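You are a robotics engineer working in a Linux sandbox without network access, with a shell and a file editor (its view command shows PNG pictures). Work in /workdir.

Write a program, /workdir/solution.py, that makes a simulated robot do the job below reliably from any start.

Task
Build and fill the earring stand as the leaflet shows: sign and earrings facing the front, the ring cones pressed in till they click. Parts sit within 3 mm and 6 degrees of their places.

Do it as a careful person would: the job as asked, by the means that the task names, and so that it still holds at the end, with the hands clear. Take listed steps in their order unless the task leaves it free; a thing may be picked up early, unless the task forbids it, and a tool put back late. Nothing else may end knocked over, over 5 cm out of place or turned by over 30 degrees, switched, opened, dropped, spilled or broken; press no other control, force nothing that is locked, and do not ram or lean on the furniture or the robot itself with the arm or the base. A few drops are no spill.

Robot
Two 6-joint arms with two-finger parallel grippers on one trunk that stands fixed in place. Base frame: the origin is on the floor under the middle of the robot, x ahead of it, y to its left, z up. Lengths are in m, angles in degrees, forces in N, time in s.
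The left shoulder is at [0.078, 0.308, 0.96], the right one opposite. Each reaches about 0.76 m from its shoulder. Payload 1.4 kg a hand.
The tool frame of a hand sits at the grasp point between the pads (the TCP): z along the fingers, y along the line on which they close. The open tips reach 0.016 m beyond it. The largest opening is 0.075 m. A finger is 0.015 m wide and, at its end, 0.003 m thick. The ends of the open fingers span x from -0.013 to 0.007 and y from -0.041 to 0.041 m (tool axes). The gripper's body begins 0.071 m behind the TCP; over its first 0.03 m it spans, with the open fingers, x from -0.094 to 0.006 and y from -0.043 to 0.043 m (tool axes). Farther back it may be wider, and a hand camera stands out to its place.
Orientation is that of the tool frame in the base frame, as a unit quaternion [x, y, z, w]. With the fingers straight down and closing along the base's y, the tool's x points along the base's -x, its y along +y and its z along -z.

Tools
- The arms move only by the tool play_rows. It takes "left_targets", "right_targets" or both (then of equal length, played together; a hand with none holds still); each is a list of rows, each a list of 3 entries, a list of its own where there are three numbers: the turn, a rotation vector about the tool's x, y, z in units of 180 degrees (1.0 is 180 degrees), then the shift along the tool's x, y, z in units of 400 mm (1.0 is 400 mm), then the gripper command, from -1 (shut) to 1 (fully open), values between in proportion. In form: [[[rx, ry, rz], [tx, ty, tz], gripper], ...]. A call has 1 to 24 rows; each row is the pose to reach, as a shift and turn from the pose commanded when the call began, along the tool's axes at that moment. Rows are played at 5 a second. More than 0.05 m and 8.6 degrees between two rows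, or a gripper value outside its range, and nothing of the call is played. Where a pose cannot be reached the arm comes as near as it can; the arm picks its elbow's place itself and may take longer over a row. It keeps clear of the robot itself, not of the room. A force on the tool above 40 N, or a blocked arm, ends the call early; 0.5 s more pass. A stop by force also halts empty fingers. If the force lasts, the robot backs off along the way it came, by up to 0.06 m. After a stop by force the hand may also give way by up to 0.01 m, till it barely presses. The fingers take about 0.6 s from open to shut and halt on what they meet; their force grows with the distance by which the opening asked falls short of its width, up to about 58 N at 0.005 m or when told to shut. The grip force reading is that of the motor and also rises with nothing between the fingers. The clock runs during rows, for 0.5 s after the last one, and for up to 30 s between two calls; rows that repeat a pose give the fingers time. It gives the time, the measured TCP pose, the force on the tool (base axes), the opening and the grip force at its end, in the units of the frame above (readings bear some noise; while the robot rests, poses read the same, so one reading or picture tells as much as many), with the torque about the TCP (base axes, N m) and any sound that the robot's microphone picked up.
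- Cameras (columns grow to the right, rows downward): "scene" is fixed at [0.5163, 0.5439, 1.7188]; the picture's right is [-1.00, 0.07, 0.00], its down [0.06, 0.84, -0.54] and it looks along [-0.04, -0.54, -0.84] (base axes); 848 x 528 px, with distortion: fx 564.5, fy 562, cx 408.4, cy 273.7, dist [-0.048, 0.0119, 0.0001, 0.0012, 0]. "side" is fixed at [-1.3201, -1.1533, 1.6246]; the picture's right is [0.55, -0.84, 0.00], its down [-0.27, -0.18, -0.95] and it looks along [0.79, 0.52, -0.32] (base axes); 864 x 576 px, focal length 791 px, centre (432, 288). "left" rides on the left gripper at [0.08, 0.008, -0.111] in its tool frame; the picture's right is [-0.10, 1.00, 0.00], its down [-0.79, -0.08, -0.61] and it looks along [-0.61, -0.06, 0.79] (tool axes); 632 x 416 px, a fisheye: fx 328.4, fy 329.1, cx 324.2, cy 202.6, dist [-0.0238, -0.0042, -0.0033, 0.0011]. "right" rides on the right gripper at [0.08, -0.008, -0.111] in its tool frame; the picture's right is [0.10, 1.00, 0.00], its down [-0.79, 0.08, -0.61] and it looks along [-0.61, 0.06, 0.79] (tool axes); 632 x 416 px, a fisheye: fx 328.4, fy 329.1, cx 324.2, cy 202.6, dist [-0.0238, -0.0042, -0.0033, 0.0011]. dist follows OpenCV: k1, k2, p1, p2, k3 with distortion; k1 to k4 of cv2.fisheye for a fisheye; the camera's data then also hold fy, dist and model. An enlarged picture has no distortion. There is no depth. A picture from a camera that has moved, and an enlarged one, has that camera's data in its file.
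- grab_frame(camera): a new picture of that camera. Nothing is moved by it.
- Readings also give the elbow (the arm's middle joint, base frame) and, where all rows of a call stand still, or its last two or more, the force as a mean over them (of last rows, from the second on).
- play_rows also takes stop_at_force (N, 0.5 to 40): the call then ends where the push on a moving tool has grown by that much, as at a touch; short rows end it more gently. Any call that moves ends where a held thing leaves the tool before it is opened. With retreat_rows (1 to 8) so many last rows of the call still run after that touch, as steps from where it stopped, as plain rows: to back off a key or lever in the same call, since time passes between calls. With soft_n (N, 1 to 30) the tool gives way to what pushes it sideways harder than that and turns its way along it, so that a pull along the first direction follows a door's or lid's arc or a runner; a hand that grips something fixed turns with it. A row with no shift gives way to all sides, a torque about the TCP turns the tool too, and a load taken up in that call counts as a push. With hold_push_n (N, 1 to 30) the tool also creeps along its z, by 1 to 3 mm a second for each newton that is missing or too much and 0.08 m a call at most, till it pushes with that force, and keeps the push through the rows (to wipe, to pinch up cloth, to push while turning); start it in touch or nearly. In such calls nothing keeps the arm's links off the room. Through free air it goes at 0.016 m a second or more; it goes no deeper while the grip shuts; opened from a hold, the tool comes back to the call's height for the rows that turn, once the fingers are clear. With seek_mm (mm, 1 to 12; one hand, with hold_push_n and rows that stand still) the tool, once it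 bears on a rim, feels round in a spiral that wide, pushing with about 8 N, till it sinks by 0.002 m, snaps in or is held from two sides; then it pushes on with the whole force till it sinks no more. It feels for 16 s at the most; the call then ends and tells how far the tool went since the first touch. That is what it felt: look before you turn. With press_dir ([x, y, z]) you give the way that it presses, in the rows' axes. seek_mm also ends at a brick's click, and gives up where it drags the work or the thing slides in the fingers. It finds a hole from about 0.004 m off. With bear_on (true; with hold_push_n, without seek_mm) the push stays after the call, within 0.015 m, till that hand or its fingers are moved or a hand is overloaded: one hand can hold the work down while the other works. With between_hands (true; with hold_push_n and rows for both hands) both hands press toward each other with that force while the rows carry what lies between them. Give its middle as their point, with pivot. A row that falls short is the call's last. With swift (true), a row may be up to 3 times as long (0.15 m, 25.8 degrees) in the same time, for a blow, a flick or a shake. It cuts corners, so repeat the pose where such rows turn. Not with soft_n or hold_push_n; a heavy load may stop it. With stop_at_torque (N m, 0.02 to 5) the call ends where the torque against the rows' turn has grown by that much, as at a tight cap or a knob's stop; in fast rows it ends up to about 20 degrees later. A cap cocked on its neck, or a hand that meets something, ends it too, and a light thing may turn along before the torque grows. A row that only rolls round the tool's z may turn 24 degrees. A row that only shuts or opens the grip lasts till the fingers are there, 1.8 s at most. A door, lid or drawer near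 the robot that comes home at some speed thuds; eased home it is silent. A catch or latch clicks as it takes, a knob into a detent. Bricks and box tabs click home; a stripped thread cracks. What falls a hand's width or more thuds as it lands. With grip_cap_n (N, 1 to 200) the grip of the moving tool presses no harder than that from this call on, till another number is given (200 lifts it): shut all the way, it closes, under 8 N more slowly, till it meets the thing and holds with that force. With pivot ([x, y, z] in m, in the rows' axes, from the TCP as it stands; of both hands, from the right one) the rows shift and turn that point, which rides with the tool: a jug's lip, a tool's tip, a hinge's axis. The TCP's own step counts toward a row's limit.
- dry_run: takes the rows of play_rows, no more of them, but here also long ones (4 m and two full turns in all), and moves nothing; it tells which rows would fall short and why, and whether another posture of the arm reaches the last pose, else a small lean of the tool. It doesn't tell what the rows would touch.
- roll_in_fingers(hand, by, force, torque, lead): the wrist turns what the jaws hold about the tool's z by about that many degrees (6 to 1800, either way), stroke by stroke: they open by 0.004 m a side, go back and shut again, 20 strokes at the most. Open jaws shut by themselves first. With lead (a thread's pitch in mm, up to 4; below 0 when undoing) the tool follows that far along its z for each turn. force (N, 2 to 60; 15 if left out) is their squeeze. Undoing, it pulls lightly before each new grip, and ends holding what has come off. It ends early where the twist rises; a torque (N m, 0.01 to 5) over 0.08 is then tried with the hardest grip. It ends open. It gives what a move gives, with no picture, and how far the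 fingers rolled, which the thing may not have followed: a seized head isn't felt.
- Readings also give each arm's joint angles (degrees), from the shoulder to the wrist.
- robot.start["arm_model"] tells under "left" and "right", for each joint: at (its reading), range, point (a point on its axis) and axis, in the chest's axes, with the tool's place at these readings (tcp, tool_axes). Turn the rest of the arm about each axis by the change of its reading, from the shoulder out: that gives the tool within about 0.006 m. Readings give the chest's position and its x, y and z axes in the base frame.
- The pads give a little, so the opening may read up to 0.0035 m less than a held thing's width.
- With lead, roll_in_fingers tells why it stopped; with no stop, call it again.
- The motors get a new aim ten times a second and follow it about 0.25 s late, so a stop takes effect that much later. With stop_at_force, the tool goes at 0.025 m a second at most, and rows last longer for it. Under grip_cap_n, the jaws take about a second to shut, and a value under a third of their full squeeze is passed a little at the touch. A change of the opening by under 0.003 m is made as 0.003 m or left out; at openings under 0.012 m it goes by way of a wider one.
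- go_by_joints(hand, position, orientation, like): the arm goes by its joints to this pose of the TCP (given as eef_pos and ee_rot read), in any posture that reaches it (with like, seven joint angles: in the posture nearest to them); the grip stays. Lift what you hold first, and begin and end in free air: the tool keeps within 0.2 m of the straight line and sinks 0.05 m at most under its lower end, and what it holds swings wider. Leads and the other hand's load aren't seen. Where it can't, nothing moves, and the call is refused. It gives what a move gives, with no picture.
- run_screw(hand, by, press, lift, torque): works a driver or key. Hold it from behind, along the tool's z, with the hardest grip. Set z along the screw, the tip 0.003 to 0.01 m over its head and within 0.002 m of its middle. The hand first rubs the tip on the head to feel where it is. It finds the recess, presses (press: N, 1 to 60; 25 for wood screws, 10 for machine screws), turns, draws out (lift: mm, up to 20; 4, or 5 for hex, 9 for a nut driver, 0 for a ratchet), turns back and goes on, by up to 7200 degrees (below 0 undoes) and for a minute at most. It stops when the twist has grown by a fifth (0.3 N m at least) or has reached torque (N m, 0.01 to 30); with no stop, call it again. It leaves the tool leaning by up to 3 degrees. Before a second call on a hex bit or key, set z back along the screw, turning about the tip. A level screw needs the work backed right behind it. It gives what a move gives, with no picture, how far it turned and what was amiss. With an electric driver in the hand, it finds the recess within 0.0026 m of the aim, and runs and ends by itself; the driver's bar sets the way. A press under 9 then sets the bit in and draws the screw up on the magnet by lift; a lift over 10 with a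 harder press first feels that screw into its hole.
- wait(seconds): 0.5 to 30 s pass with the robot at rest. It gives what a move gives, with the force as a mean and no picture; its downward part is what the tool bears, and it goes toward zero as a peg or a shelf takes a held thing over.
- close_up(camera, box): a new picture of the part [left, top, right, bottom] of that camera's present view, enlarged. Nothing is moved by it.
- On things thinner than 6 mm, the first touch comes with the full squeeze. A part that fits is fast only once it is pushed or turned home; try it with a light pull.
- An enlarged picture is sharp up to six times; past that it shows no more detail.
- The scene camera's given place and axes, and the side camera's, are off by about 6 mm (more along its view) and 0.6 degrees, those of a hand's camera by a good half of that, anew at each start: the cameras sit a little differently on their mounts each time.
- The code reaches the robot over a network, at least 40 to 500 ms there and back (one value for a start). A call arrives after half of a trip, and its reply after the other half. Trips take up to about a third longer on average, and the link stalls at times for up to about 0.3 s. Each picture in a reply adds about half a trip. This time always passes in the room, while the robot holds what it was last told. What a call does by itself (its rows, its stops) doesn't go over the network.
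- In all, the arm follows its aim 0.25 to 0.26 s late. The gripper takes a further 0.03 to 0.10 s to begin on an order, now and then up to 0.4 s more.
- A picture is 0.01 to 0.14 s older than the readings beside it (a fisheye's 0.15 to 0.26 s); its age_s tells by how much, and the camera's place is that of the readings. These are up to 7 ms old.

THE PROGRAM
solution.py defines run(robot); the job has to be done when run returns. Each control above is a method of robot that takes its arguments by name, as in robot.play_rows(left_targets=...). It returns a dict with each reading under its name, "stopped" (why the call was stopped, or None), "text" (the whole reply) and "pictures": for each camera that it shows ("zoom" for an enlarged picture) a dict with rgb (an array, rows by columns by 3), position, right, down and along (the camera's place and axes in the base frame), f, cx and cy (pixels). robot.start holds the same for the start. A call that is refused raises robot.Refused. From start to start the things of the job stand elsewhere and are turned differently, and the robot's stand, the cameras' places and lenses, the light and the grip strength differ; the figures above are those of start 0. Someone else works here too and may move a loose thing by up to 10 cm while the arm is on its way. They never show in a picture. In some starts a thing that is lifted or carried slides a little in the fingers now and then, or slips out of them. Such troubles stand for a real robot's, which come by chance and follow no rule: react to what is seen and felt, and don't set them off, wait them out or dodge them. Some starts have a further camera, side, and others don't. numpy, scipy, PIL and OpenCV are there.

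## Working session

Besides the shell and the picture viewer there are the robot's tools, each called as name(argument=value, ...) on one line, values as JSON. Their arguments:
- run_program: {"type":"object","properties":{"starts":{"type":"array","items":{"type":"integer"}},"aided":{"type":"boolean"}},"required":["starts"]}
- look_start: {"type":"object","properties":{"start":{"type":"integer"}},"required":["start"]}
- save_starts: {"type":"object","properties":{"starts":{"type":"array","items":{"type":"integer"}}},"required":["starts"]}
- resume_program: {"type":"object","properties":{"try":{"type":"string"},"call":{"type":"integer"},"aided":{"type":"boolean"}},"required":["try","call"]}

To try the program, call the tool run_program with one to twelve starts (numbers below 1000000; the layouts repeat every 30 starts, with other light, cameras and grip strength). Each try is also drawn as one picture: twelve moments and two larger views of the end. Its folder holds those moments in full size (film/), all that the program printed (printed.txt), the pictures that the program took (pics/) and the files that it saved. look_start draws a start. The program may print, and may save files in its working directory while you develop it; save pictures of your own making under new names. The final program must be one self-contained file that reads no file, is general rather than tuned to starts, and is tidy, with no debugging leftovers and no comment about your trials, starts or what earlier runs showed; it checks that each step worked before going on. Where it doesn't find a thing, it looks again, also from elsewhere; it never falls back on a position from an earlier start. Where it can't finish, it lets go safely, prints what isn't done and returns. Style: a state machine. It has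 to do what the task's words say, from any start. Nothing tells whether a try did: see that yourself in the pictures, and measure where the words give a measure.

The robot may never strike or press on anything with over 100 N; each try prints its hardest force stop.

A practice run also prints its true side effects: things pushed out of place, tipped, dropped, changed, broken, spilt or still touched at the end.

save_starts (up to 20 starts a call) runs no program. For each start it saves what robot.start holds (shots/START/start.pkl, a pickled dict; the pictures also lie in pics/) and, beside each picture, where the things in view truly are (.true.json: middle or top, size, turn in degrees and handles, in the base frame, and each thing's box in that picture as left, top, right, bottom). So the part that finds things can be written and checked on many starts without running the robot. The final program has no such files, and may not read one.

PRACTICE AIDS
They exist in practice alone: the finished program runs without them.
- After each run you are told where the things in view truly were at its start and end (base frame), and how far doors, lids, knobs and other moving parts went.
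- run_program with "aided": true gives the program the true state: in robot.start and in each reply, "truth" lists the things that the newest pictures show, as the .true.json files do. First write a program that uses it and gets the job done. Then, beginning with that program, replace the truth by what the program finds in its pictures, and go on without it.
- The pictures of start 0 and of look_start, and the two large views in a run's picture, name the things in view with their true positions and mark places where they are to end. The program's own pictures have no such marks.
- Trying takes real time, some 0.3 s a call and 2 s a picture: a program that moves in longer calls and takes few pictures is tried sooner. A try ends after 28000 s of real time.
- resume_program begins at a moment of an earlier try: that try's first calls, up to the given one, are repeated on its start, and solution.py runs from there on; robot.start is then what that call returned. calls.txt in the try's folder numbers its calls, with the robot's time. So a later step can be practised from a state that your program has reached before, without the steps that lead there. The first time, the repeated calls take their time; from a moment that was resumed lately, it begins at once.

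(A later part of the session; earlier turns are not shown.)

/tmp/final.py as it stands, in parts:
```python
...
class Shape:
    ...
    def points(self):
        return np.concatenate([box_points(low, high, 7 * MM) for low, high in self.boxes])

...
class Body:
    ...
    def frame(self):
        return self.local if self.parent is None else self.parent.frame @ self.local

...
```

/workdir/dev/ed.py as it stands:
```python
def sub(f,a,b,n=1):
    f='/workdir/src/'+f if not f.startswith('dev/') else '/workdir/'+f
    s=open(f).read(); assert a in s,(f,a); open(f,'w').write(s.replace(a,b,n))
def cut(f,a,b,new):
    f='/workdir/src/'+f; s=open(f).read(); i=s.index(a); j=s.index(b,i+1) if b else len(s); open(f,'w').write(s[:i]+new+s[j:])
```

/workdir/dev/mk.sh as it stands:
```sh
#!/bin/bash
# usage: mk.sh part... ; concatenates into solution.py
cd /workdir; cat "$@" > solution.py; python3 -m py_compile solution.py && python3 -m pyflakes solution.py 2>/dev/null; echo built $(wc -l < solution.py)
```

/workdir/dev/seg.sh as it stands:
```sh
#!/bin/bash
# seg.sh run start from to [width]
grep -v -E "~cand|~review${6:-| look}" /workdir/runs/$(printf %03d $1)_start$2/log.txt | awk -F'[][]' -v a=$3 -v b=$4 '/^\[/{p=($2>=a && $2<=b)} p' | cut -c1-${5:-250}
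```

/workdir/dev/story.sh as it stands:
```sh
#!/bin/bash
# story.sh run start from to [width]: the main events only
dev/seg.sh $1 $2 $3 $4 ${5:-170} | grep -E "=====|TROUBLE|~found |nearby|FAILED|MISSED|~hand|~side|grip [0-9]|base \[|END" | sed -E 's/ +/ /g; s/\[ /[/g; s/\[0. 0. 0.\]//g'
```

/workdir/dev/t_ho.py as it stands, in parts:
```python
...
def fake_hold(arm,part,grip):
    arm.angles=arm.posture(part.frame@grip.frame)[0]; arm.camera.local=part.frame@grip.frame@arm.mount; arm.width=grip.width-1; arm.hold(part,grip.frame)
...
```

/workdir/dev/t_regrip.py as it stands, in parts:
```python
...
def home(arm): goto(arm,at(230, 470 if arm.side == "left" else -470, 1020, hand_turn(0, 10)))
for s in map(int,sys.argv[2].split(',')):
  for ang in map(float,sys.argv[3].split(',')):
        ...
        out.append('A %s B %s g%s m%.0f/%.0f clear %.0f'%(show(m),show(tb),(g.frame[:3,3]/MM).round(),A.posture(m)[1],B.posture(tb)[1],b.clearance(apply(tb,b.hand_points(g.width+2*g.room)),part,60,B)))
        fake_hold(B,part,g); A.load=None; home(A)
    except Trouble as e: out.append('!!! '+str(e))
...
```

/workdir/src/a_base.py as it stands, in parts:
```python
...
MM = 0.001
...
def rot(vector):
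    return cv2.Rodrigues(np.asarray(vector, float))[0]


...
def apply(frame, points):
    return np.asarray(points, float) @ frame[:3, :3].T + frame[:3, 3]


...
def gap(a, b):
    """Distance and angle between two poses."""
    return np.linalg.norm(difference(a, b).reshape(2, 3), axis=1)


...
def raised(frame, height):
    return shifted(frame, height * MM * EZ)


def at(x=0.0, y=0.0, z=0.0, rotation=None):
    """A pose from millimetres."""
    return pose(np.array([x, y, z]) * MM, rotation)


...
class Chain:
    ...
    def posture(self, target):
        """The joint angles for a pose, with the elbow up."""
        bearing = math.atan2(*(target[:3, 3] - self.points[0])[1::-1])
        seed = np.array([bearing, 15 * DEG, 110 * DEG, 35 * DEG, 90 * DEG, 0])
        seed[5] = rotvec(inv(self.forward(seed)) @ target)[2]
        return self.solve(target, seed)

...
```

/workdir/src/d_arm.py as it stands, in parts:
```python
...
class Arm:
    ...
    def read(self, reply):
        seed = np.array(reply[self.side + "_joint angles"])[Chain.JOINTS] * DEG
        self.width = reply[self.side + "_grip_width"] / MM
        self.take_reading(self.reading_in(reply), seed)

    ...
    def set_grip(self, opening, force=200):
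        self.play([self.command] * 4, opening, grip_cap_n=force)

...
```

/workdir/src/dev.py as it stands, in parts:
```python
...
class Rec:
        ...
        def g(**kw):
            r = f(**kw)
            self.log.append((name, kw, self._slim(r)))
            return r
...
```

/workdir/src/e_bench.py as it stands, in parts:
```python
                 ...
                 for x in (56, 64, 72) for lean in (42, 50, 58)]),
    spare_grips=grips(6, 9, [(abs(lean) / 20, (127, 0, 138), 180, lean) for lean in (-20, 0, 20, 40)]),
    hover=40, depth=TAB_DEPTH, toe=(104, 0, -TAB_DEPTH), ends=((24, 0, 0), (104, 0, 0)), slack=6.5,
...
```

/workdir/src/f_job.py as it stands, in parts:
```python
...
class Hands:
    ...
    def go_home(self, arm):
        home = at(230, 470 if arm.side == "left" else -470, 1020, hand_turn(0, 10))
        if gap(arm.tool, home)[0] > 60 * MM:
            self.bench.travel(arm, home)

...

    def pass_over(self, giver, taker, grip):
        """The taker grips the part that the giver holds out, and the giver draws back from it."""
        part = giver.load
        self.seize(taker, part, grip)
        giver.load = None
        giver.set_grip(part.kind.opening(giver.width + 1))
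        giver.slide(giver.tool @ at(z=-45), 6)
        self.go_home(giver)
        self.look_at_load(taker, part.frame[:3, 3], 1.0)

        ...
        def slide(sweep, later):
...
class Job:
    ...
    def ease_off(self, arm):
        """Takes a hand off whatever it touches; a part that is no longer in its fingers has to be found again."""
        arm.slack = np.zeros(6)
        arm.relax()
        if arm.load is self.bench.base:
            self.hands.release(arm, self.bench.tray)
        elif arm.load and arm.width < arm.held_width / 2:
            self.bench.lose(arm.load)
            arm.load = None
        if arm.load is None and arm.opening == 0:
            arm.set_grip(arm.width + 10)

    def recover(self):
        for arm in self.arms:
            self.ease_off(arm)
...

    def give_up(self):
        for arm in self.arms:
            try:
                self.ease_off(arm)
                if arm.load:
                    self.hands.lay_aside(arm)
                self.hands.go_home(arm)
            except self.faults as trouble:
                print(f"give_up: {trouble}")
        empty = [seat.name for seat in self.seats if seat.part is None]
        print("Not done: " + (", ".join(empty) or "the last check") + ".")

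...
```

```bash
cd /workdir; cat > /tmp/e.py <<'E'
exec(open('/workdir/dev/ed.py').read())
sub('e_bench.py','''[(abs(lean) / 20, (127, 0, 138), 180, lean) for lean in (-20, 0, 20, 40)]''','''[(abs(lean - 70) / 20, (128, 0, 120), 180, lean) for lean in (55, 70, 85)]''')
E
python3 /tmp/e.py
cat > /tmp/add.py <<'E'
def jp(arm,tool):
    ch=arm.chain; ang=arm.posture(tool)[0]; rotation, origin = np.eye(3), np.zeros(3); pts=[]
    for i in range(6):
        p=rotation@ch.points[i]+origin; pts.append(p)
        rotation=rotation@rot(ch.axes[i]*(ang[i]-ch.zero[i])); origin=p-rotation@ch.points[i]
    f=lambda *x:apply(tool,np.array(x)*MM)
    return dict(fore=(pts[2],pts[3]),wr=(pts[3],pts[4]),body=(f(-44,0,-70),f(-44,0,-170)),bar=(f(-90,0,-72),f(0,0,-72)))
def segd(p,q):
    s=np.linspace(0,1,25)[:,None]; P=p[0]+s*(p[1]-p[0]); Q=q[0]+s*(q[1]-q[0])
    return np.linalg.norm(P[:,None]-Q,axis=2).min()/MM
def selfc(A,ta,B,tb):
    a,b=jp(A,ta),jp(B,tb)
    return 'self %.0f'%min(min(segd(a[k],b[j]),segd(a[j],b[k]))-lim for k,j,lim in (('fore','fore',196),('fore','bar',135),('wr','bar',82),('wr','body',106)))
E
cat /tmp/add.py >> /tmp/x; python3 - <<'E'
s=open('/workdir/dev/t_regrip.py').read()
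if 'selfc' not in s:
    s=s.replace("for s in map(int",open('/tmp/add.py').read()+"for s in map(int",1).replace("        fake_hold(B,part,g)","        out.append(selfc(A,m,B,tb)+' '+selfc(A,m,B,raised(part.frame@at(*g.up*part.kind.hover)@g.frame,45)))\n        fake_hold(B,part,g)")
    open('/workdir/dev/t_regrip.py','w').write(s)
E
cat dev/lib.py | head -20; python3 dev/t_regrip.py "left cheek" 2 -37,-25,25,37,50 & python3 dev/t_regrip.py "sign" 2 -37,-25,25,37; wait
```

```text
for f in open('/workdir/dev/core').read().split(): exec(open('/workdir/'+f).read())
import pickle,sys,glob,json,os,time
from PIL import Image
np.set_printoptions(precision=2,suppress=True,linewidth=220)
def reading(r,s): return pose(r[s+'_eef_pos'],Rotation.from_quat(r[s+'_ee_rot']).as_matrix())
def rundir(a):
    a=str(a); return glob.glob('/workdir/runs/%03d_*%s'%(int(a.split(':')[0]),'start'+a.split(':')[1] if ':' in a else ''))[0]
def load_pic(f):
    c = json.load(open(f.replace('.png', '.json'))); c = {k: (np.array(v) if isinstance(v, list) else v) for k, v in c.items()}
    c['rgb'] = np.array(Image.open(f).convert('RGB')); return c
def save_row(ims, f='/tmp/a.png', cols=None):
    cols = cols or len(ims); h = max(i.shape[0] for i in ims); w = max(i.shape[1] for i in ims)
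    M = np.zeros((h * ((len(ims) + cols - 1) // cols), w * cols, 3), np.uint8)
    for k, i in enumerate(ims): M[h * (k // cols):h * (k // cols) + i.shape[0], w * (k % cols):w * (k % cols) + i.shape[1]] = i
    Image.fromarray(M).save(f)
2 -37.0 fit_inl 0s
2 -25.0 fit_inl 0s
2 25.0 fit_inl 0s
2 37.0 hand_overl | A [380. 12. 918.] z[-0. -0.98 -0.19] B [380. -58. 995.] z[ 0. 0.94 -0.34] g[128. 0. 120.] m23/19 clear 60 | self 165 self 187 | hand_overr | A [328. -30. 992.] z[ 0.75 0.58 -0.32] B [394. -5. 913.] z[-0.29 -0.65 -0.7 ] g[64. 0. 36.] m26/9 clear 10 | self 42 self 74 | fit_inl 7s
2 -37.0 hand_overl | A [365. 39. 968.] z[ 0.61 -0.33 -0.72] B [372. -70. 959.] z[ 0.37 0.82 -0.44] g[ 0. -70. 33.] m20/25 clear 22 | self 51 self 24 | hand_overr | A [328. -47. 961.] z[ 0.72 0.44 -0.54] B [398. 25. 964.] z[-0.27 -0.64 -0.72] g[ 0. 30. 36.] m24/5 clear 39 | self 77 self 87 | fit_inl 9s
2 50.0 hand_overl | A [380. 24. 924.] z[-0. -0.95 -0.31] B [380. -70. 972.] z[ 0. 0.97 -0.26] g[128. 0. 120.] m22/19 clear 60 | self 176 self 201 | hand_overr | A [328. -30. 992.] z[ 0.72 0.44 -0.54] B [394. -5. 913.] z[-0.29 -0.65 -0.7 ] g[64. 0. 36.] m22/9 clear 9 | self 12 self 47 | fit_inl 8s
2 -25.0 hand_overl | A [364. 41. 969.] z[ 0.55 -0.52 -0.66] B [372. -70. 959.] z[ 0.49 0.64 -0.59] g[ 0. -70. 33.] m22/24 clear 10 | self 61 self 35 | hand_overr | A [328. -47. 961.] z[ 0.64 0.27 -0.72] B [398. 25. 964.] z[-0.27 -0.64 -0.72] g[ 0. 30. 36.] m21/5 clear 14 | self 54 self 40 | fit_inl 9s
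2 25.0 hand_overl | A [364. 49. 969.] z[ 0.1 -0.99 -0.12] B [372. -50. 959.] z[ 0.49 0.64 -0.59] g[ 0. -50. 33.] m24/24 clear 60 | self 127 self 135 | hand_overr | A [372. -50. 959.] z[ 0.49 0.64 -0.59] B [370. 45. 962.] z[ 0.36 -0.83 -0.43] g[ 0. 45. 36.] m24/25 clear 39 | self 92 self 82 | fit_inl 9s
2 37.0 hand_overl | A [380. 40. 989.] z[ 0. -0.96 -0.29] B [380. -51. 944.] z[-0. 0.87 -0.5 ] g[ 0. -50. 33.] m20/19 clear 60 | self 140 self 155 | hand_overr | A [372. -50. 959.] z[ 0.49 0.64 -0.59] B [370. 45. 962.] z[ 0.36 -0.83 -0.43] g[ 0. 45. 36.] m24/25 clear 39 | self 92 self 82 | fit_inl 9s
```

```bash
cd /workdir; cat > /tmp/e.py <<'E'
exec(open('/workdir/dev/ed.py').read())
sub('e_bench.py','''[(abs(lean - 70) / 20, (128, 0, 120), 180, lean) for lean in (55, 70, 85)]''','''[(abs(lean - 70) / 20, (129, 0, 85), 180, lean) for lean in (55, 70, 85)]''')
E
python3 /tmp/e.py
python3 dev/t_regrip.py "left cheek" 2,9 -55,-45,30,37,50,60 & python3 dev/t_regrip.py "right cheek" 5 -55,-45,30,37,50,60; wait
```

```text
2 -55.0 fit_inl 0s
2 -45.0 fit_inl 0s
2 30.0 fit_inl 0s
5 -55.0 fit_inr 0s
5 -45.0 fit_inr 0s
2 37.0 hand_overl | A [380. 12. 918.] z[-0. -0.98 -0.19] B [380. -59. 960.] z[ 0. 0.94 -0.34] g[129. 0. 85.] m23/20 clear 44 | self 162 self 176 | hand_overr | A [380. -59. 960.] z[ 0. 0.94 -0.34] B [380. 6. 911.] z[-0. -0.67 -0.74] g[64. 0. 36.] m20/16 clear 24 | self 75 self 71 | fit_inl 7s
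5 30.0 hand_overr | A [380. -11. 919.] z[ 0. 1. -0.03] B [380. 59. 960.] z[-0. -0.94 -0.34] g[129. 0. 85.] m19/20 clear 43 | self 179 self 196 | hand_overl | A [380. 59. 960.] z[-0. -0.94 -0.34] B [380. -6. 911.] z[ 0. 0.67 -0.74] g[64. 0. 36.] m20/16 clear 24 | self 75 self 71 | fit_inr 7s
2 50.0 hand_overl | A [380. 24. 924.] z[-0. -0.95 -0.31] B [380. -59. 939.] z[ 0. 1. -0.] g[129. 0. 85.] m22/11 clear 47 | self 184 self 192 | hand_overr | A [380. -59. 960.] z[ 0. 0.94 -0.34] B [380. 6. 911.] z[-0. -0.67 -0.74] g[64. 0. 36.] m20/16 clear 24 | self 75 self 71 | fit_inl 7s
5 37.0 hand_overr | A [380. -22. 924.] z[ 0. 0.97 -0.26] B [380. 59. 939.] z[-0. -0.97 -0.26] g[129. 0. 85.] m22/20 clear 45 | self 164 self 189 | hand_overl | A [336. 39. 959.] z[ 0.72 -0.44 -0.54] B [394. 5. 913.] z[-0.29 0.65 -0.7 ] g[64. 0. 36.] m24/9 clear 13 | self 26 self 54 | fit_inr 13s
2 60.0 hand_overl | A [380. 26. 923.] z[-0. -0.99 -0.14] B [380. -59. 939.] z[ 0. 1. -0.] g[129. 0. 85.] m19/11 clear 51 | self 201 self 212 | hand_overr | A [380. -59. 960.] z[ 0. 0.94 -0.34] B [380. 6. 911.] z[-0. -0.67 -0.74] g[64. 0. 36.] m20/16 clear 24 | self 75 self 71 | fit_inl 7s
9 -55.0 restockl 0s
9 -45.0 fit_inl 0s
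9 30.0 fit_inl 0s
9 37.0 hand_overl | A [380. 12. 918.] z[-0. -0.98 -0.19] B [380. -59. 960.] z[ 0. 0.94 -0.34] g[129. 0. 85.] m23/20 clear 44 | self 162 self 176 | hand_overr | A [380. -59. 960.] z[ 0. 0.94 -0.34] B [380. 6. 911.] z[-0. -0.67 -0.74] g[64. 0. 36.] m20/16 clear 24 | self 75 self 71 | fit_inl 7s
5 50.0 hand_overr | A [380. 46. 924.] z[ 0. 1. -0.03] B [380. 129. 939.] z[-0. -0.97 -0.26] g[129. 0. 85.] m22/13 clear 50 | self 178 self 218 | hand_overl | A [336. 39. 959.] z[ 0.72 -0.44 -0.54] B [394. 5. 913.] z[-0.29 0.65 -0.7 ] g[64. 0. 36.] m24/9 clear 13 | self 26 self 54 | fit_inr 13s
9 50.0 hand_overl | A [380. 24. 924.] z[-0. -0.95 -0.31] B [380. -59. 939.] z[0. 1. 0.] g[129. 0. 85.] m22/11 clear 43 | self 184 self 192 | hand_overr | A [380. -59. 960.] z[ 0. 0.94 -0.34] B [380. 6. 911.] z[-0. -0.67 -0.74] g[64. 0. 36.] m20/16 clear 24 | self 75 self 71 | fit_inl 7s
5 60.0 hand_overr | !!! no meeting 6s
9 60.0 hand_overl | A [380. 26. 923.] z[-0. -0.99 -0.14] B [380. -59. 939.] z[0. 1. 0.] g[129. 0. 85.] m19/11 clear 43 | self 201 self 212 | hand_overr | A [380. -59. 960.] z[ 0. 0.94 -0.34] B [380. 6. 911.] z[-0. -0.67 -0.74] g[64. 0. 36.] m20/16 clear 24 | self 75 self 71 | fit_inl 7s
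```

```bash
cd /workdir; cat > /tmp/e.py <<'E'
exec(open('/workdir/dev/ed.py').read())
sub('f_job.py','''    def pass_over(self, giver, taker, grip):''','''    def draw_back(self, arm):
        """Takes an empty hand away from the other one."""
        with suppress(Trouble):
            arm.slide(arm.tool @ at(z=-45), 6)
        self.go_home(arm)

    def pass_over(self, giver, taker, grip):''')
sub('f_job.py','''        giver.slide(giver.tool @ at(z=-45), 6)
        self.go_home(giver)
''','''        self.draw_back(giver)
''')
sub('f_job.py','''            arm.set_grip(arm.width + 10)
''','''            arm.set_grip(arm.width + 10)
        if arm.load is None and gap(*(hand.tool for hand in self.arms))[0] < 250 * MM:
            self.hands.draw_back(arm)
''')
sub('f_job.py','''    def give_up(self):
        for arm in self.arms:''','''    def give_up(self):
        for arm in sorted(self.arms, key=lambda arm: arm.load is not None):''')
E
python3 /tmp/e.py; dev/mk.sh $(cat dev/core) src/dev.py dev/e18.py
dev/seg.sh 35 222 18 46 220 NONE | cut -c1-200;  dev/seg.sh 35 226 18 55 220 NONE | cut -c1-200
```

```text
built 2195
[18]      look006 l 0.73/427 cam 2.0 0.7  0.1s
[18]       ~review base 0.80 [520.   0. 761.] [-0. -0.  0.] 0.80/247 ev 93
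[18]       ~review sign 0.75 [515. 355. 776.] [-0. -0. 90.] 0.75/91 ev 35
[18]       ~review cheek 0.56 [529. 190. 843.] [ 0. -1.  0.] 0.56/109 ev 24
[18]       ~review cheek 0.59 [529. 245. 843.] [ 0. -0.  0.] 0.59/95 ev 26
[18]       ~review ring cone 0.59 [496. 300. 791.] [ 0. -0.  0.] 0.59/15 ev 4
[18]       ~review ring cone 0.71 [566. 300. 791.] [ 0. -0.  0.] 0.71/5 ev 2
[18]       ~review card 0.81 [ 471. -339.  783.] [-0.  1.  0.] 0.81/23 ev 13
[18]       ~review card 0.83 [ 470. -267.  783.] [-0.  0.  1.] 0.83/20 ev 12
[18]       ~review card 0.73 [ 470. -195.  783.] [ 0. -0.  0.] 0.73/14 ev 7
[18]       ~review card 0.82 [ 526. -339.  782.] [-0. -0. -0.] 0.82/19 ev 11
[18]       ~review card 0.80 [ 525. -267.  783.] [-0.  0.  1.] 0.80/18 ev 10
[18]       ~review card 0.73 [ 524. -194.  782.] [0. 0. 0.] 0.73/14 ev 7
[18]       ~review card 0.86 [ 581. -338.  782.] [ 0.  0. -0.] 0.86/10 ev 7
[18]       ~review card 0.74 [ 581. -267.  782.] [ 0. -0.  0.] 0.74/11 ev 5
[18]       ~review card 0.47 [ 579. -193.  782.] [-0. -0.  0.] 0.47/5 ev 1
[18]       ~found? rail 122.03 [520.   0. 762.] [0. 0. 0.] 
[18]       ~found rail 122.03 [368.  -1. 762.] [ 0. -1.  0.] 
[18]       ~found? rail 100.67 [520.   0. 762.] [0. 0. 0.] 
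[18]       ~found rail 100.67 [ 380. -266.  762.] [ 0. -1.  0.] 
[18]       ~found? rail 86.58 [520.   0. 762.] [0. 0. 0.] 
[18]       ~found rail 86.58 [361. 239. 761.] [ -0.   0. 136.] 
[18]    ===== park rail right [ 0.    0.34 -0.94] [ 332.6 -276.1  751.2] [ 0.  0. 28.]
[23]      look007 r 0.73/1059 cam 5.1 0.7 rail 0.82/371 moved 0.5 0.6 0.2s
[23]       ~nearby 113 rail 113.03 [368.  -1. 762.] [0. 0. 0.] 
[26]      look008 r 0.74/925 cam 1.7 0.4 rail 0.83/367 moved 0.3 0.3 0.2s
[26]    hover [-0.5  0.7  2.6] [-0.1 -0.2 -0.2]
[28]    grip 14.9 [ 1.4 -0.5  0.2] [0.  0.3 0. ]
[30]    lifted [ 2.8  1.2 11.6] [ 0.5  0.  -0.1]
[33]      look009 r 0.73/898 cam 1.2 0.1 rail 0.79/365 moved 0.6 0.3 0.2s
[35]      look010 r 0.69/541 cam 1.5 0.2 rail 0.62/118 moved 2.4 1.2 0.4s
[35]       ~hand  44.29 [-1.  2.  3.] [ 1.  1. -0.] 0.62/118 ev 23
[35]    TROUBLE the rail has slid in the fingers [0. 0. 0.] [0. 0. 0.]
[37]      look011 r 0.76/535 cam 1.4 0.2 rail 0.84/118 moved 0.1 0.1 0.1s
[39]      look012 r 0.78/522 cam 0.8 0.3 rail 0.87/118 moved 0.0 0.1 0.1s
[39]    hover [ 0.7 -0.5 -0. ] [ 0.1  0.1 -0. ]
[46]      look013 r 0.77/1149 cam 1.3 0.1 rail 0.82/356 moved 1.4 0.1 0.2s
[46]    ===== draw_base base right [ 0.42  0.   -0.91] [420.   20.  770.2] [ -10.  -113.2    8. ]
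[18]      look006 l 0.76/425 cam 5.5 1.0  0.1s
[18]       ~review base 0.82 [520. -45. 762.] [-0.  0. -1.] 0.82/262 ev 104
[18]       ~review sign 0.75 [522. 310. 777.] [-0.  0. 89.] 0.75/92 ev 35
[18]       ~review cheek 0.56 [532. 144. 843.] [ 0. -0. -1.] 0.56/97 ev 21
[18]       ~review cheek 0.60 [533. 200. 844.] [ 0. -0. -1.] 0.60/109 ev 31
[18]       ~review ring cone 0.61 [502. 255. 792.] [ 0. -0. -1.] 0.61/18 ev 5
[18]       ~review ring cone 0.51 [572. 254. 792.] [-0. -0. -1.] 0.51/4 ev 1
[18]       ~review card 0.81 [ 463. -384.  784.] [-0.  1. -1.] 0.81/21 ev 12
[18]       ~review card 0.81 [ 464. -312.  784.] [-0.  0. -0.] 0.81/21 ev 12
[18]       ~review card 0.79 [ 465. -239.  784.] [ 0.  0. -1.] 0.79/14 ev 8
[18]       ~review card 0.79 [ 519. -384.  783.] [-0.  0. -1.] 0.79/19 ev 11
[18]       ~review card 0.80 [ 520. -312.  784.] [ 0. -0. -1.] 0.80/18 ev 10
[18]       ~review card 0.81 [ 520. -240.  784.] [ 0.  0. -1.] 0.81/13 ev 8
[18]       ~review card 0.89 [ 574. -385.  783.] [-0. -0. -1.] 0.89/10 ev 7
[18]       ~review card 0.79 [ 574. -313.  783.] [ 0. -0. -1.] 0.79/11 ev 6
[18]       ~review card 0.59 [ 574. -240.  783.] [-0. -0. -1.] 0.59/5 ev 1
[18]       ~found? rail 127.36 [520. -45. 763.] [ 0.  0. -1.] 
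[18]       ~found rail 127.36 [368. -43. 762.] [ 0. -0. -1.] 
[18]       ~found? rail 102.44 [520. -45. 763.] [ 0.  0. -1.] 
[18]       ~found rail 102.44 [366. 222. 763.] [ 0. -1. -1.] 
[18]       ~found? rail 84.62 [520. -45. 763.] [ 0.  0. -1.] 
[18]       ~found rail 84.62 [ 409. -370.  763.] [ 0. -1. 11.] 
[18]    ===== park rail right [ 0.    0.34 -0.94] [ 341.6 -292.9  752.4] [ 0.  0. 28.]
[23]      look007 r 0.75/1093 cam 10.5 1.0 rail 0.79/379 moved 0.8 0.9 0.2s
[23]       ~nearby 105 rail 108.97 [367. -44. 763.] [ 0.  1. -1.] 
[26]      look008 r 0.75/1035 cam 2.1 0.2 rail 0.79/454 moved 0.1 0.1 0.2s
[26]    hover [1.3 3.  4.3] [ 0.1 -0.4  0.1]
[29]      look009 r 0.77/923 cam 1.5 0.1 rail 0.83/361 moved 0.1 0.1 0.2s
[29]    hover [-0.8 -1.1  1.2] [-0.4  0.1 -0.4]
[32]      look010 r 0.76/971 cam 0.8 0.2 rail 0.80/401 moved 0.2 0.5 0.2s
[32]    hover [-0.5  0.2 -1.1] [0.4 0.6 0.2]
[34]    grip 14.9 [-0.5 -1.4 -0.5] [0.4 0.2 0.4]
[36]    lifted [ 1.9 -0.6 10.8] [ 0.1 -0.3 -0.2]
[39]      look011 r 0.75/892 cam 0.3 0.1 rail 0.81/362 moved 1.1 0.2 0.2s
[41]      look012 r 0.76/535 cam 2.9 1.0 rail 0.77/118 moved 0.2 0.1 0.1s
[42]    TROUBLE the right arm fell short: stopped in row 5 (right hand): the held thing left the tool; the commanded pose is now the measured one [0. 0. 0.] [0. 0. 0.]
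[48]      look013 r 0.71/590 cam 0.5 0.3  0.1s
[50]      look014 r 0.72/496 cam 0.3 0.6  0.1s
[53]      look015 l 0.74/623 cam 0.6 0.1  0.1s
[55]      look016 l 0.76/534 cam 0.4 0.1  0.1s
[55]       ~review base 0.81 [520. -45. 762.] [-0. -0. -1.] 0.81/247 ev 97
[55]       ~review sign 0.75 [521. 310. 777.] [-0. -0. 89.] 0.75/93 ev 36
[55]       ~review cheek 0.55 [533. 145. 843.] [ 0. -0. -1.] 0.55/94 ev 20
[55]       ~review cheek 0.59 [533. 199. 844.] [ 0. -0. -1.] 0.59/101 ev 28
[55]       ~review ring cone 0.60 [502. 255. 792.] [-0. -0. -1.] 0.60/17 ev 5
[55]       ~review ring cone 0.52 [571. 254. 792.] [-0. -0. -1.] 0.52/4 ev 1
[55]       ~review card 0.80 [ 463. -384.  784.] [ 0.  0. -1.] 0.80/21 ev 11
[55]       ~review card 0.81 [ 464. -312.  784.] [ 0.  0. -0.] 0.81/20 ev 11
[55]       ~review card 0.80 [ 465. -239.  784.] [ 0. -0. -1.] 0.80/14 ev 8
[55]       ~review card 0.82 [ 519. -384.  784.] [-0. -0. -1.] 0.82/20 ev 12
[55]       ~review card 0.82 [ 519. -312.  784.] [ 0.  0. -1.] 0.82/18 ev 11
[55]       ~review card 0.81 [ 520. -240.  784.] [ 0.  0. -1.] 0.81/14 ev 8
[55]       ~review card 0.91 [ 573. -385.  783.] [ 0. -0. -1.] 0.91/10 ev 7
[55]       ~review card 0.78 [ 574. -313.  783.] [ 0. -0. -2.] 0.78/11 ev 6
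[55]       ~review card 0.62 [ 574. -240.  783.] [-0. -0. -1.] 0.62/5 ev 2
[55]       ~review rail 0.83 [366. 222. 763.] [ 0. -1. -1.] 0.83/256 ev 104
[55]       ~review rail 0.80 [ 409. -370.  762.] [ 0. -1. 11.] 0.80/215 ev 89
[55]       ~berth rail  1.00 [367. -44. 763.] [ 4.  0. -0.] 0.08/284 ev -90
[55]       ~berth rail  6.00 [375. -45. 768.] [ 5. -5. -2.] 0.11/287 ev -83
[55]       ~found? rail 106.50 [ 340. -292.  782.] [-1.  0. -1.] 
[55]       ~found rail 106.50 [ 340. -292.  763.] [-0. -1. -1.] 
[55]    ===== plan rail left [ 0.   -0.34 -0.94] [380.   0. 939.] [  0. 100.  21.]
```

run_program(starts=[228,229,230,231], aided=true)

```text
start 228: the program ran to its end; ended at 963 s after 494 calls; force stops 0; side effects: none; picture: runs/036_start228/film.png
truly, at the start (base frame, m): stepped cheek middle [0.488, 0.14, 0.843], turned -90.0 degrees; stepped cheek middle [0.488, 0.195, 0.843], turned -90.0 degrees; slotted card rail middle [0.32, 0.215, 0.763], turned -90.0 degrees; slotted card rail middle [0.302, -0.109, 0.763], turned 85.0 degrees; slotted card rail middle [0.482, -0.484, 0.748], turned -9.0 degrees; earring sign middle [0.475, 0.305, 0.777], turned 0.0 degrees; red earring card middle [0.422, -0.389, 0.783], turned -90.0 degrees; blue earring card middle [0.422, -0.317, 0.783], turned -90.0 degrees; green earring card middle [0.422, -0.245, 0.783], turned -90.0 degrees; green earring card middle [0.477, -0.245, 0.783], turned -90.0 degrees; red earring card middle [0.477, -0.389, 0.783], turned -90.0 degrees; blue earring card middle [0.477, -0.317, 0.783], turned -90.0 degrees; blue earring card middle [0.532, -0.317, 0.783], turned -90.0 degrees; green earring card middle [0.532, -0.245, 0.783], turned -90.0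 degrees; red earring card middle [0.532, -0.389, 0.783], turned -90.0 degrees; ring cone middle [0.455, 0.25, 0.787], turned -90.0 degrees
truly, at the end (base frame, m): stepped cheek middle [0.434, -0.115, 0.847], turned -90.0 degrees; stepped cheek middle [0.432, 0.081, 0.847], turned -89.0 degrees; slotted card rail middle [0.418, -0.017, 0.822], turned 90.0 degrees; slotted card rail middle [0.456, -0.017, 0.85], turned -90.0 degrees; slotted card rail middle [0.482, -0.484, 0.748], turned -9.0 degrees; earring sign middle [0.489, -0.016, 0.928], turned -90.0 degrees; red earring card middle [0.422, -0.389, 0.783], turned -90.0 degrees; blue earring card middle [0.422, -0.317, 0.783], turned -90.0 degrees; green earring card middle [0.422, -0.245, 0.783], turned -90.0 degrees; green earring card middle [0.477, -0.245, 0.783], turned -90.0 degrees; red earring card middle [0.477, -0.389, 0.783], turned -90.0 degrees; blue earring card middle [0.477, -0.317, 0.783], turned -90.0 degrees; blue earring card middle [0.532, -0.317, 0.783], turned -90.0 degrees; green earring card middle [0.532, -0.245, 0.783], turned -90.0 degrees; red earring card middle [0.532, -0.389, 0.783], turned -90.0 degrees; ring cone middle [0.455, 0.25, 0.787], turned -90.0 degrees
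The earring stand is built and filled.

start 229: the program ran to its end; ended at 586 s after 263 calls; force stops 0; side effects: stand cheek on the floor; picture: runs/036_start229/film.png
truly, at the start (base frame, m): stepped cheek middle [0.538, 0.29, 0.843], turned -90.0 degrees; stepped cheek middle [0.538, 0.345, 0.843], turned -90.0 degrees; slotted card rail middle [0.327, 0.34, 0.763], turned -83.0 degrees; slotted card rail middle [0.375, 0.1, 0.763], turned -90.0 degrees; slotted card rail middle [0.407, -0.224, 0.763], turned -72.0 degrees; earring sign middle [0.525, 0.455, 0.777], turned 0.0 degrees; red earring card middle [0.472, -0.239, 0.783], turned -90.0 degrees; blue earring card middle [0.472, -0.167, 0.783], turned -90.0 degrees; green earring card middle [0.472, -0.095, 0.783], turned -90.0 degrees; green earring card middle [0.527, -0.095, 0.783], turned -90.0 degrees; red earring card middle [0.527, -0.239, 0.783], turned -90.0 degrees; blue earring card middle [0.527, -0.167, 0.783], turned -90.0 degrees; blue earring card middle [0.582, -0.167, 0.783], turned -90.0 degrees; green earring card middle [0.582, -0.095, 0.783], turned -90.0 degrees; red earring card middle [0.582, -0.239, 0.783], turned -90.0 degrees; ring cone middle [0.505, 0.4, 0.787], turned -90.0 degrees
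truly, at the end (base frame, m): stepped cheek middle [0.235, -0.305, 0.003], turned 20.0 degrees; stepped cheek middle [0.538, 0.345, 0.843], turned -90.0 degrees; slotted card rail middle [0.367, 0.376, 0.763], turned -90.0 degrees; slotted card rail middle [0.428, -0.376, 0.751], turned -179.0 degrees; slotted card rail middle [0.407, -0.224, 0.763], turned -72.0 degrees; earring sign middle [0.525, 0.455, 0.777], turned 0.0 degrees; red earring card middle [0.472, -0.239, 0.783], turned -90.0 degrees; blue earring card middle [0.472, -0.167, 0.783], turned -90.0 degrees; green earring card middle [0.472, -0.095, 0.783], turned -90.0 degrees; green earring card middle [0.527, -0.095, 0.783], turned -90.0 degrees; red earring card middle [0.527, -0.239, 0.783], turned -90.0 degrees; blue earring card middle [0.527, -0.167, 0.783], turned -90.0 degrees; blue earring card middle [0.582, -0.167, 0.783], turned -90.0 degrees; green earring card middle [0.582, -0.095, 0.783], turned -90.0 degrees; red earring card middle [0.582, -0.239, 0.783], turned -90.0 degrees; ring cone middle [0.505, 0.4, 0.787], turned -90.0 degrees
fetch: the rail is not where it was
hand_over: the cheek sits badly in the hand
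hand_over: the left hand cannot take the cheek over
hand_over: the left hand cannot take the cheek over
Not done: right cheek, left cheek, top rail, middle rail, sign.

start 230: the program ran to its end; ended at 616 s after 243 calls; force stops 0; side effects: none; picture: runs/036_start230/film.png
truly, at the start (base frame, m): stepped cheek middle [0.538, 0.09, 0.843], turned -90.0 degrees; stepped cheek middle [0.538, 0.145, 0.843], turned -90.0 degrees; slotted card rail middle [0.37, 0.165, 0.763], turned -90.0 degrees; slotted card rail middle [0.354, -0.15, 0.763], turned -118.0 degrees; slotted card rail middle [0.43, -0.502, 0.763], turned 98.0 degrees; earring sign middle [0.525, 0.255, 0.777], turned 0.0 degrees; red earring card middle [0.472, -0.439, 0.783], turned -90.0 degrees; blue earring card middle [0.472, -0.367, 0.783], turned -90.0 degrees; green earring card middle [0.472, -0.295, 0.783], turned -90.0 degrees; green earring card middle [0.527, -0.295, 0.783], turned -90.0 degrees; red earring card middle [0.527, -0.439, 0.783], turned -90.0 degrees; blue earring card middle [0.527, -0.367, 0.783], turned -90.0 degrees; blue earring card middle [0.582, -0.367, 0.783], turned -90.0 degrees; green earring card middle [0.582, -0.295, 0.783], turned -90.0 degrees; red earring card middle [0.582, -0.439, 0.783], turned -90.0 degrees; ring cone middle [0.505, 0.2, 0.787], turned -90.0 degrees
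truly, at the end (base frame, m): stepped cheek middle [0.538, 0.09, 0.843], turned -90.0 degrees; stepped cheek middle [0.538, 0.145, 0.843], turned -90.0 degrees; slotted card rail middle [0.409, -0.264, 0.763], turned -90.0 degrees; slotted card rail middle [0.351, -0.349, 0.763], turned 90.0 degrees; slotted card rail middle [0.431, -0.503, 0.763], turned 100.0 degrees; earring sign middle [0.525, 0.255, 0.777], turned 0.0 degrees; red earring card middle [0.472, -0.439, 0.783], turned -90.0 degrees; blue earring card middle [0.472, -0.367, 0.783], turned -90.0 degrees; green earring card middle [0.472, -0.295, 0.783], turned -90.0 degrees; green earring card middle [0.527, -0.295, 0.783], turned -90.0 degrees; red earring card middle [0.527, -0.439, 0.783], turned -90.0 degrees; blue earring card middle [0.527, -0.367, 0.783], turned -90.0 degrees; blue earring card middle [0.582, -0.367, 0.783], turned -90.0 degrees; green earring card middle [0.582, -0.295, 0.783], turned -90.0 degrees; red earring card middle [0.582, -0.439, 0.783], turned -90.0 degrees; ring cone middle [0.505, 0.2, 0.787], turned -90.0 degrees
park: the right hand does not get to its place
park: the right hand does not get to its place
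park: the right hand does not get to its place
park: the right hand does not get to its place
park: the right hand does not get to its place
park: the right hand does not get to its place
Not done: right cheek, left cheek, top rail, middle rail, sign.

start 231: the program ran to its end; ended at 1005 s after 513 calls; force stops 0; side effects: none; picture: runs/036_start231/film.png
truly, at the start (base frame, m): stepped cheek middle [0.538, 0.19, 0.843], turned -90.0 degrees; stepped cheek middle [0.538, 0.245, 0.843], turned -90.0 degrees; slotted card rail middle [0.37, 0.265, 0.763], turned -90.0 degrees; slotted card rail middle [0.375, 0.0, 0.763], turned -90.0 degrees; slotted card rail middle [0.405, -0.426, 0.748], turned -175.0 degrees; earring sign middle [0.525, 0.355, 0.777], turned 0.0 degrees; red earring card middle [0.472, -0.339, 0.783], turned -90.0 degrees; blue earring card middle [0.472, -0.267, 0.783], turned -90.0 degrees; green earring card middle [0.472, -0.195, 0.783], turned -90.0 degrees; green earring card middle [0.527, -0.195, 0.783], turned -90.0 degrees; red earring card middle [0.527, -0.339, 0.783], turned -90.0 degrees; blue earring card middle [0.527, -0.267, 0.783], turned -90.0 degrees; blue earring card middle [0.582, -0.267, 0.783], turned -90.0 degrees; green earring card middle [0.582, -0.195, 0.783], turned -90.0 degrees; red earring card middle [0.582, -0.339, 0.783], turned -90.0 degrees; ring cone middle [0.505, 0.3, 0.787], turned -90.0 degrees
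truly, at the end (base frame, m): stepped cheek middle [0.442, -0.096, 0.847], turned -89.0 degrees; stepped cheek middle [0.439, 0.1, 0.847], turned -89.0 degrees; slotted card rail middle [0.425, 0.002, 0.822], turned -89.0 degrees; slotted card rail middle [0.464, 0.002, 0.85], turned -89.0 degrees; slotted card rail middle [0.405, -0.426, 0.748], turned -175.0 degrees; earring sign middle [0.496, 0.003, 0.928], turned -89.0 degrees; red earring card middle [0.472, -0.339, 0.783], turned -90.0 degrees; blue earring card middle [0.472, -0.267, 0.783], turned -90.0 degrees; green earring card middle [0.472, -0.195, 0.783], turned -90.0 degrees; green earring card middle [0.527, -0.195, 0.783], turned -90.0 degrees; red earring card middle [0.527, -0.339, 0.783], turned -90.0 degrees; blue earring card middle [0.527, -0.267, 0.783], turned -90.0 degrees; blue earring card middle [0.582, -0.267, 0.783], turned -90.0 degrees; green earring card middle [0.582, -0.195, 0.783], turned -90.0 degrees; red earring card middle [0.582, -0.339, 0.783], turned -90.0 degrees; ring cone middle [0.505, 0.3, 0.787], turned -90.0 degrees
hand_over: the cheek sits badly in the hand
The earring stand is built and filled.
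```

```bash
cd /workdir; dev/story.sh 36 229 0 9999 200; echo; dev/story.sh 36 230 0 9999 200 | head -30; echo;  dev/story.sh 36 231 0 9999 200 | grep -E "=====|TROUBLE|END"; dev/story.sh 36 228 0 9999 200 | grep -E "=====|TROUBLE|END"
```

```text
[19] ~found rail 123.36 [374. 95. 762.] [0. -1. 0.] 
[19] ~found rail 84.47 [407. -229. 761.] [0. -0. 18.] 
[19] ~found rail 73.00 [325. 335. 762.] [0. -1. 7.] 
[19] ===== park rail left [0. -0.34 -0.94] [379.5 370. 751.3] [0. 0. 28.]
[22] ~nearby 107 rail 107.63 [373. 96. 762.] [-0. 1. 0.] 
[27] ~nearby -0 rail 92.67 [392. 94. 761.] [-1. 2. -0.] 
[27] TROUBLE the rail is not where it was  
[39] ~found rail 145.66 [410. 151. 763.] [0. -1. -0.] 
[39] ===== plan rail left [0. -0.34 -0.94] [380. 0. 939.] [0. 100. 21.]
[42] ~nearby 116 rail 116.36 [411. 151. 762.] [0. -0. -0.] 
[47] grip 15.1 [0.3 1.8 0.6] [-0.3 -0.4 0.1]
[53] ===== take [0. -0.64 -0.77] [372.4 102.3 959.1] [0. 20. 21.]
[57] ~side rail -54.80 [382. 4. 938.] [-59. -2. 169.] 
[68] grip 15.1 [-0.2 -2.2 -2.7] [-0.7 -0.3 -0.2]
[86] ===== park rail left [0. -0.34 -0.94] [364.5 369.9 751.3] [0. 0. 28.]
[90] ~nearby 108 rail 82.65 [325. 336. 762.] [0. -1. 7.] 
[101] grip 14.8 [-0.1 1.1 -0.5] [0.1 -0.1 -0.1]
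[117] ===== draw_base base left [0.42 0. -0.91] [419.7 83.1 770.3] [-10. 113.2 8. ]
[121] ~nearby 112 base 112.73 [525. 96. 761.] [-0. 0. 0.] 
[132] grip 23.0 [-0.9 0.1 -1.2] [-0. 0.1 -0.1]
[147] base [2.2 -1.9 0. ] [0. 0. -0.1]
[147] ===== fit_in cheek left [0.67 0. -0.74] [373.3 -16.9 770.3] [64. 0. 36.]
[155] grip 5.4 [-0.3 -0.2 0.2] [-0.2 -0.3 -0.2]
[161] ===== take [-0.94 0. -0.34] [380. -8.1 910.9] [129. 0. 85.]
[176] grip 5.4 [-1. -0.5 1.6] [0.2 -0.5 0.2]
[182] TROUBLE the cheek sits badly in the hand  
[197] TROUBLE the left hand cannot take the cheek over  
[227] TROUBLE the left hand cannot take the cheek over  
[263] END ['right cheek', 'left cheek', 'top rail', 'middle rail', 'sign']

[19] ~found rail 109.43 [358. -153. 762.] [-0. -0. 152.] 
[19] ~found rail 101.48 [373. 162. 762.] [0. -0. 0.] 
[34] ~found rail 143.17 [436. -505. 762.] [6. -2. 8.] 
[34] ===== park rail right [0. -0.34 -0.94] [357.6 -353.4 752.3] [0. 0. 28.]
[38] ~nearby 120 rail 121.05 [358. -153. 762.] [-0. 0. 152.] 
[49] grip 14.8 [-0.8 2.1 0.7] [0.2 0.1 -0. ]
[66] ===== plan rail left [0. -0.34 -0.94] [380. 0. 939.] [0. 100. 21.]
[70] ~nearby 101 rail 101.72 [372. 162. 763.] [-0. -0. 0.] 
[78] grip 15.4 [-2.4 0.8 -1.9] [-0.1 -0.1 0.1]
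[84] ===== take [0. -0.64 -0.77] [374.6 101.6 956.4] [0. 20. 21.]
[88] ~side rail -57.03 [378. 4. 938.] [-59. -2. 169.] 
[93] grip 15.2 [-0.5 1. -0.1] [0.2 -0.3 0.1]
[104] TROUBLE the right hand does not get to its place  
[121] TROUBLE the right hand does not get to its place  
[138] TROUBLE the right hand does not get to its place  
[170] TROUBLE the right hand does not get to its place  
[202] TROUBLE the right hand does not get to its place  
[234] TROUBLE the right hand does not get to its place  
[243] END ['right cheek', 'left cheek', 'top rail', 'middle rail', 'sign']

[32] ===== park rail right [0. 0.34 -0.94] [355.2 -263.6 753.1] [0. 0. 28.]
[66] ===== draw_base base right [0.42 0. -0.91] [420.4 20. 772.1] [-10. -113.2 8. ]
[91] ===== fit_in cheek left [0.67 0. -0.74] [373. -78.8 772.1] [64. 0. 36.]
[109] ===== take [-0.94 0. -0.34] [379.9 -7.6 910. ] [129. 0. 85.]
[127] TROUBLE the cheek sits badly in the hand  
[142] ===== take [0.67 0. -0.74] [337. -39.8 955.7] [72. 0. 36.]
[189] ===== fit_in cheek left [0.67 0. -0.74] [372.6 110.1 772.2] [64. 0. 36.]
[207] ===== take [-0.94 0. -0.34] [379.9 -7.3 908.6] [129. 0. 85.]
[223] ===== take [0.67 0. -0.74] [379.5 -60.2 958.5] [64. 0. 36.]
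[273] ===== plan rail right [0. 0.34 -0.94] [380. 0. 939.] [0. -100. 21.]
[289] ===== take [0. -0.64 -0.77] [374.2 -100.2 957.2] [0. 20. 21.]
[380] ===== fit_in rail left [0. -0.34 -0.94] [426.8 11.1 811.1] [0. 0. 28.]
[425] ===== fit_in sign left [0. -0.83 -0.56] [498.9 14.1 907.2] [0. 45. 36.]
[444] ===== take [0. 0.64 -0.77] [375. 46.4 963.9] [0. -50. 33.]
[460] ===== take [0. -0.83 -0.56] [371.1 -50. 960.2] [0. 45. 36.]
[513] END []
[34] ===== park rail right [0. -0.34 -0.94] [354.9 -292.4 751.5] [0. 0. 28.]
[64] ===== plan rail left [0. -0.34 -0.94] [380. 0. 939.] [0. 100. 21.]
[82] ===== take [0. -0.5 -0.87] [372.1 100.2 959.6] [0. 40. 21.]
[112] ===== draw_base base right [0.42 0. -0.91] [419.9 -9.6 770.5] [-10. -113.2 8. ]
[137] ===== fit_in cheek left [0.67 0. -0.74] [371.8 -108.2 770.5] [64. 0. 36.]
[152] ===== take [-0.94 0. -0.34] [380.2 -7.1 911.2] [129. 0. 85.]
[168] ===== take [0.67 0. -0.74] [336.9 -40. 955.7] [72. 0. 36.]
[218] ===== fit_in cheek left [0.67 0. -0.74] [371.5 88.1 770.9] [64. 0. 36.]
[236] ===== take [-0.94 0. -0.34] [380.2 -7.2 911.6] [129. 0. 85.]
[255] ===== take [0.67 0. -0.74] [379.7 -59.1 958.1] [64. 0. 36.]
[299] ===== fit_in rail right [0. 0.5 -0.87] [464.3 -10.2 837.4] [0. 0. 28.]
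[353] ===== fit_in rail right [0. 0.34 -0.94] [425.7 -10.7 809.5] [0. 0. 21.]
[399] ===== fit_in sign left [0. -0.83 -0.56] [496.9 -9.9 905.3] [0. 45. 36.]
[422] ===== take [0. 0.42 -0.91] [345. 28.1 963.9] [0. -50. 33.]
[442] ===== take [0. -0.83 -0.56] [370.2 -52.8 961.4] [0. 45. 36.]
[494] END []
```

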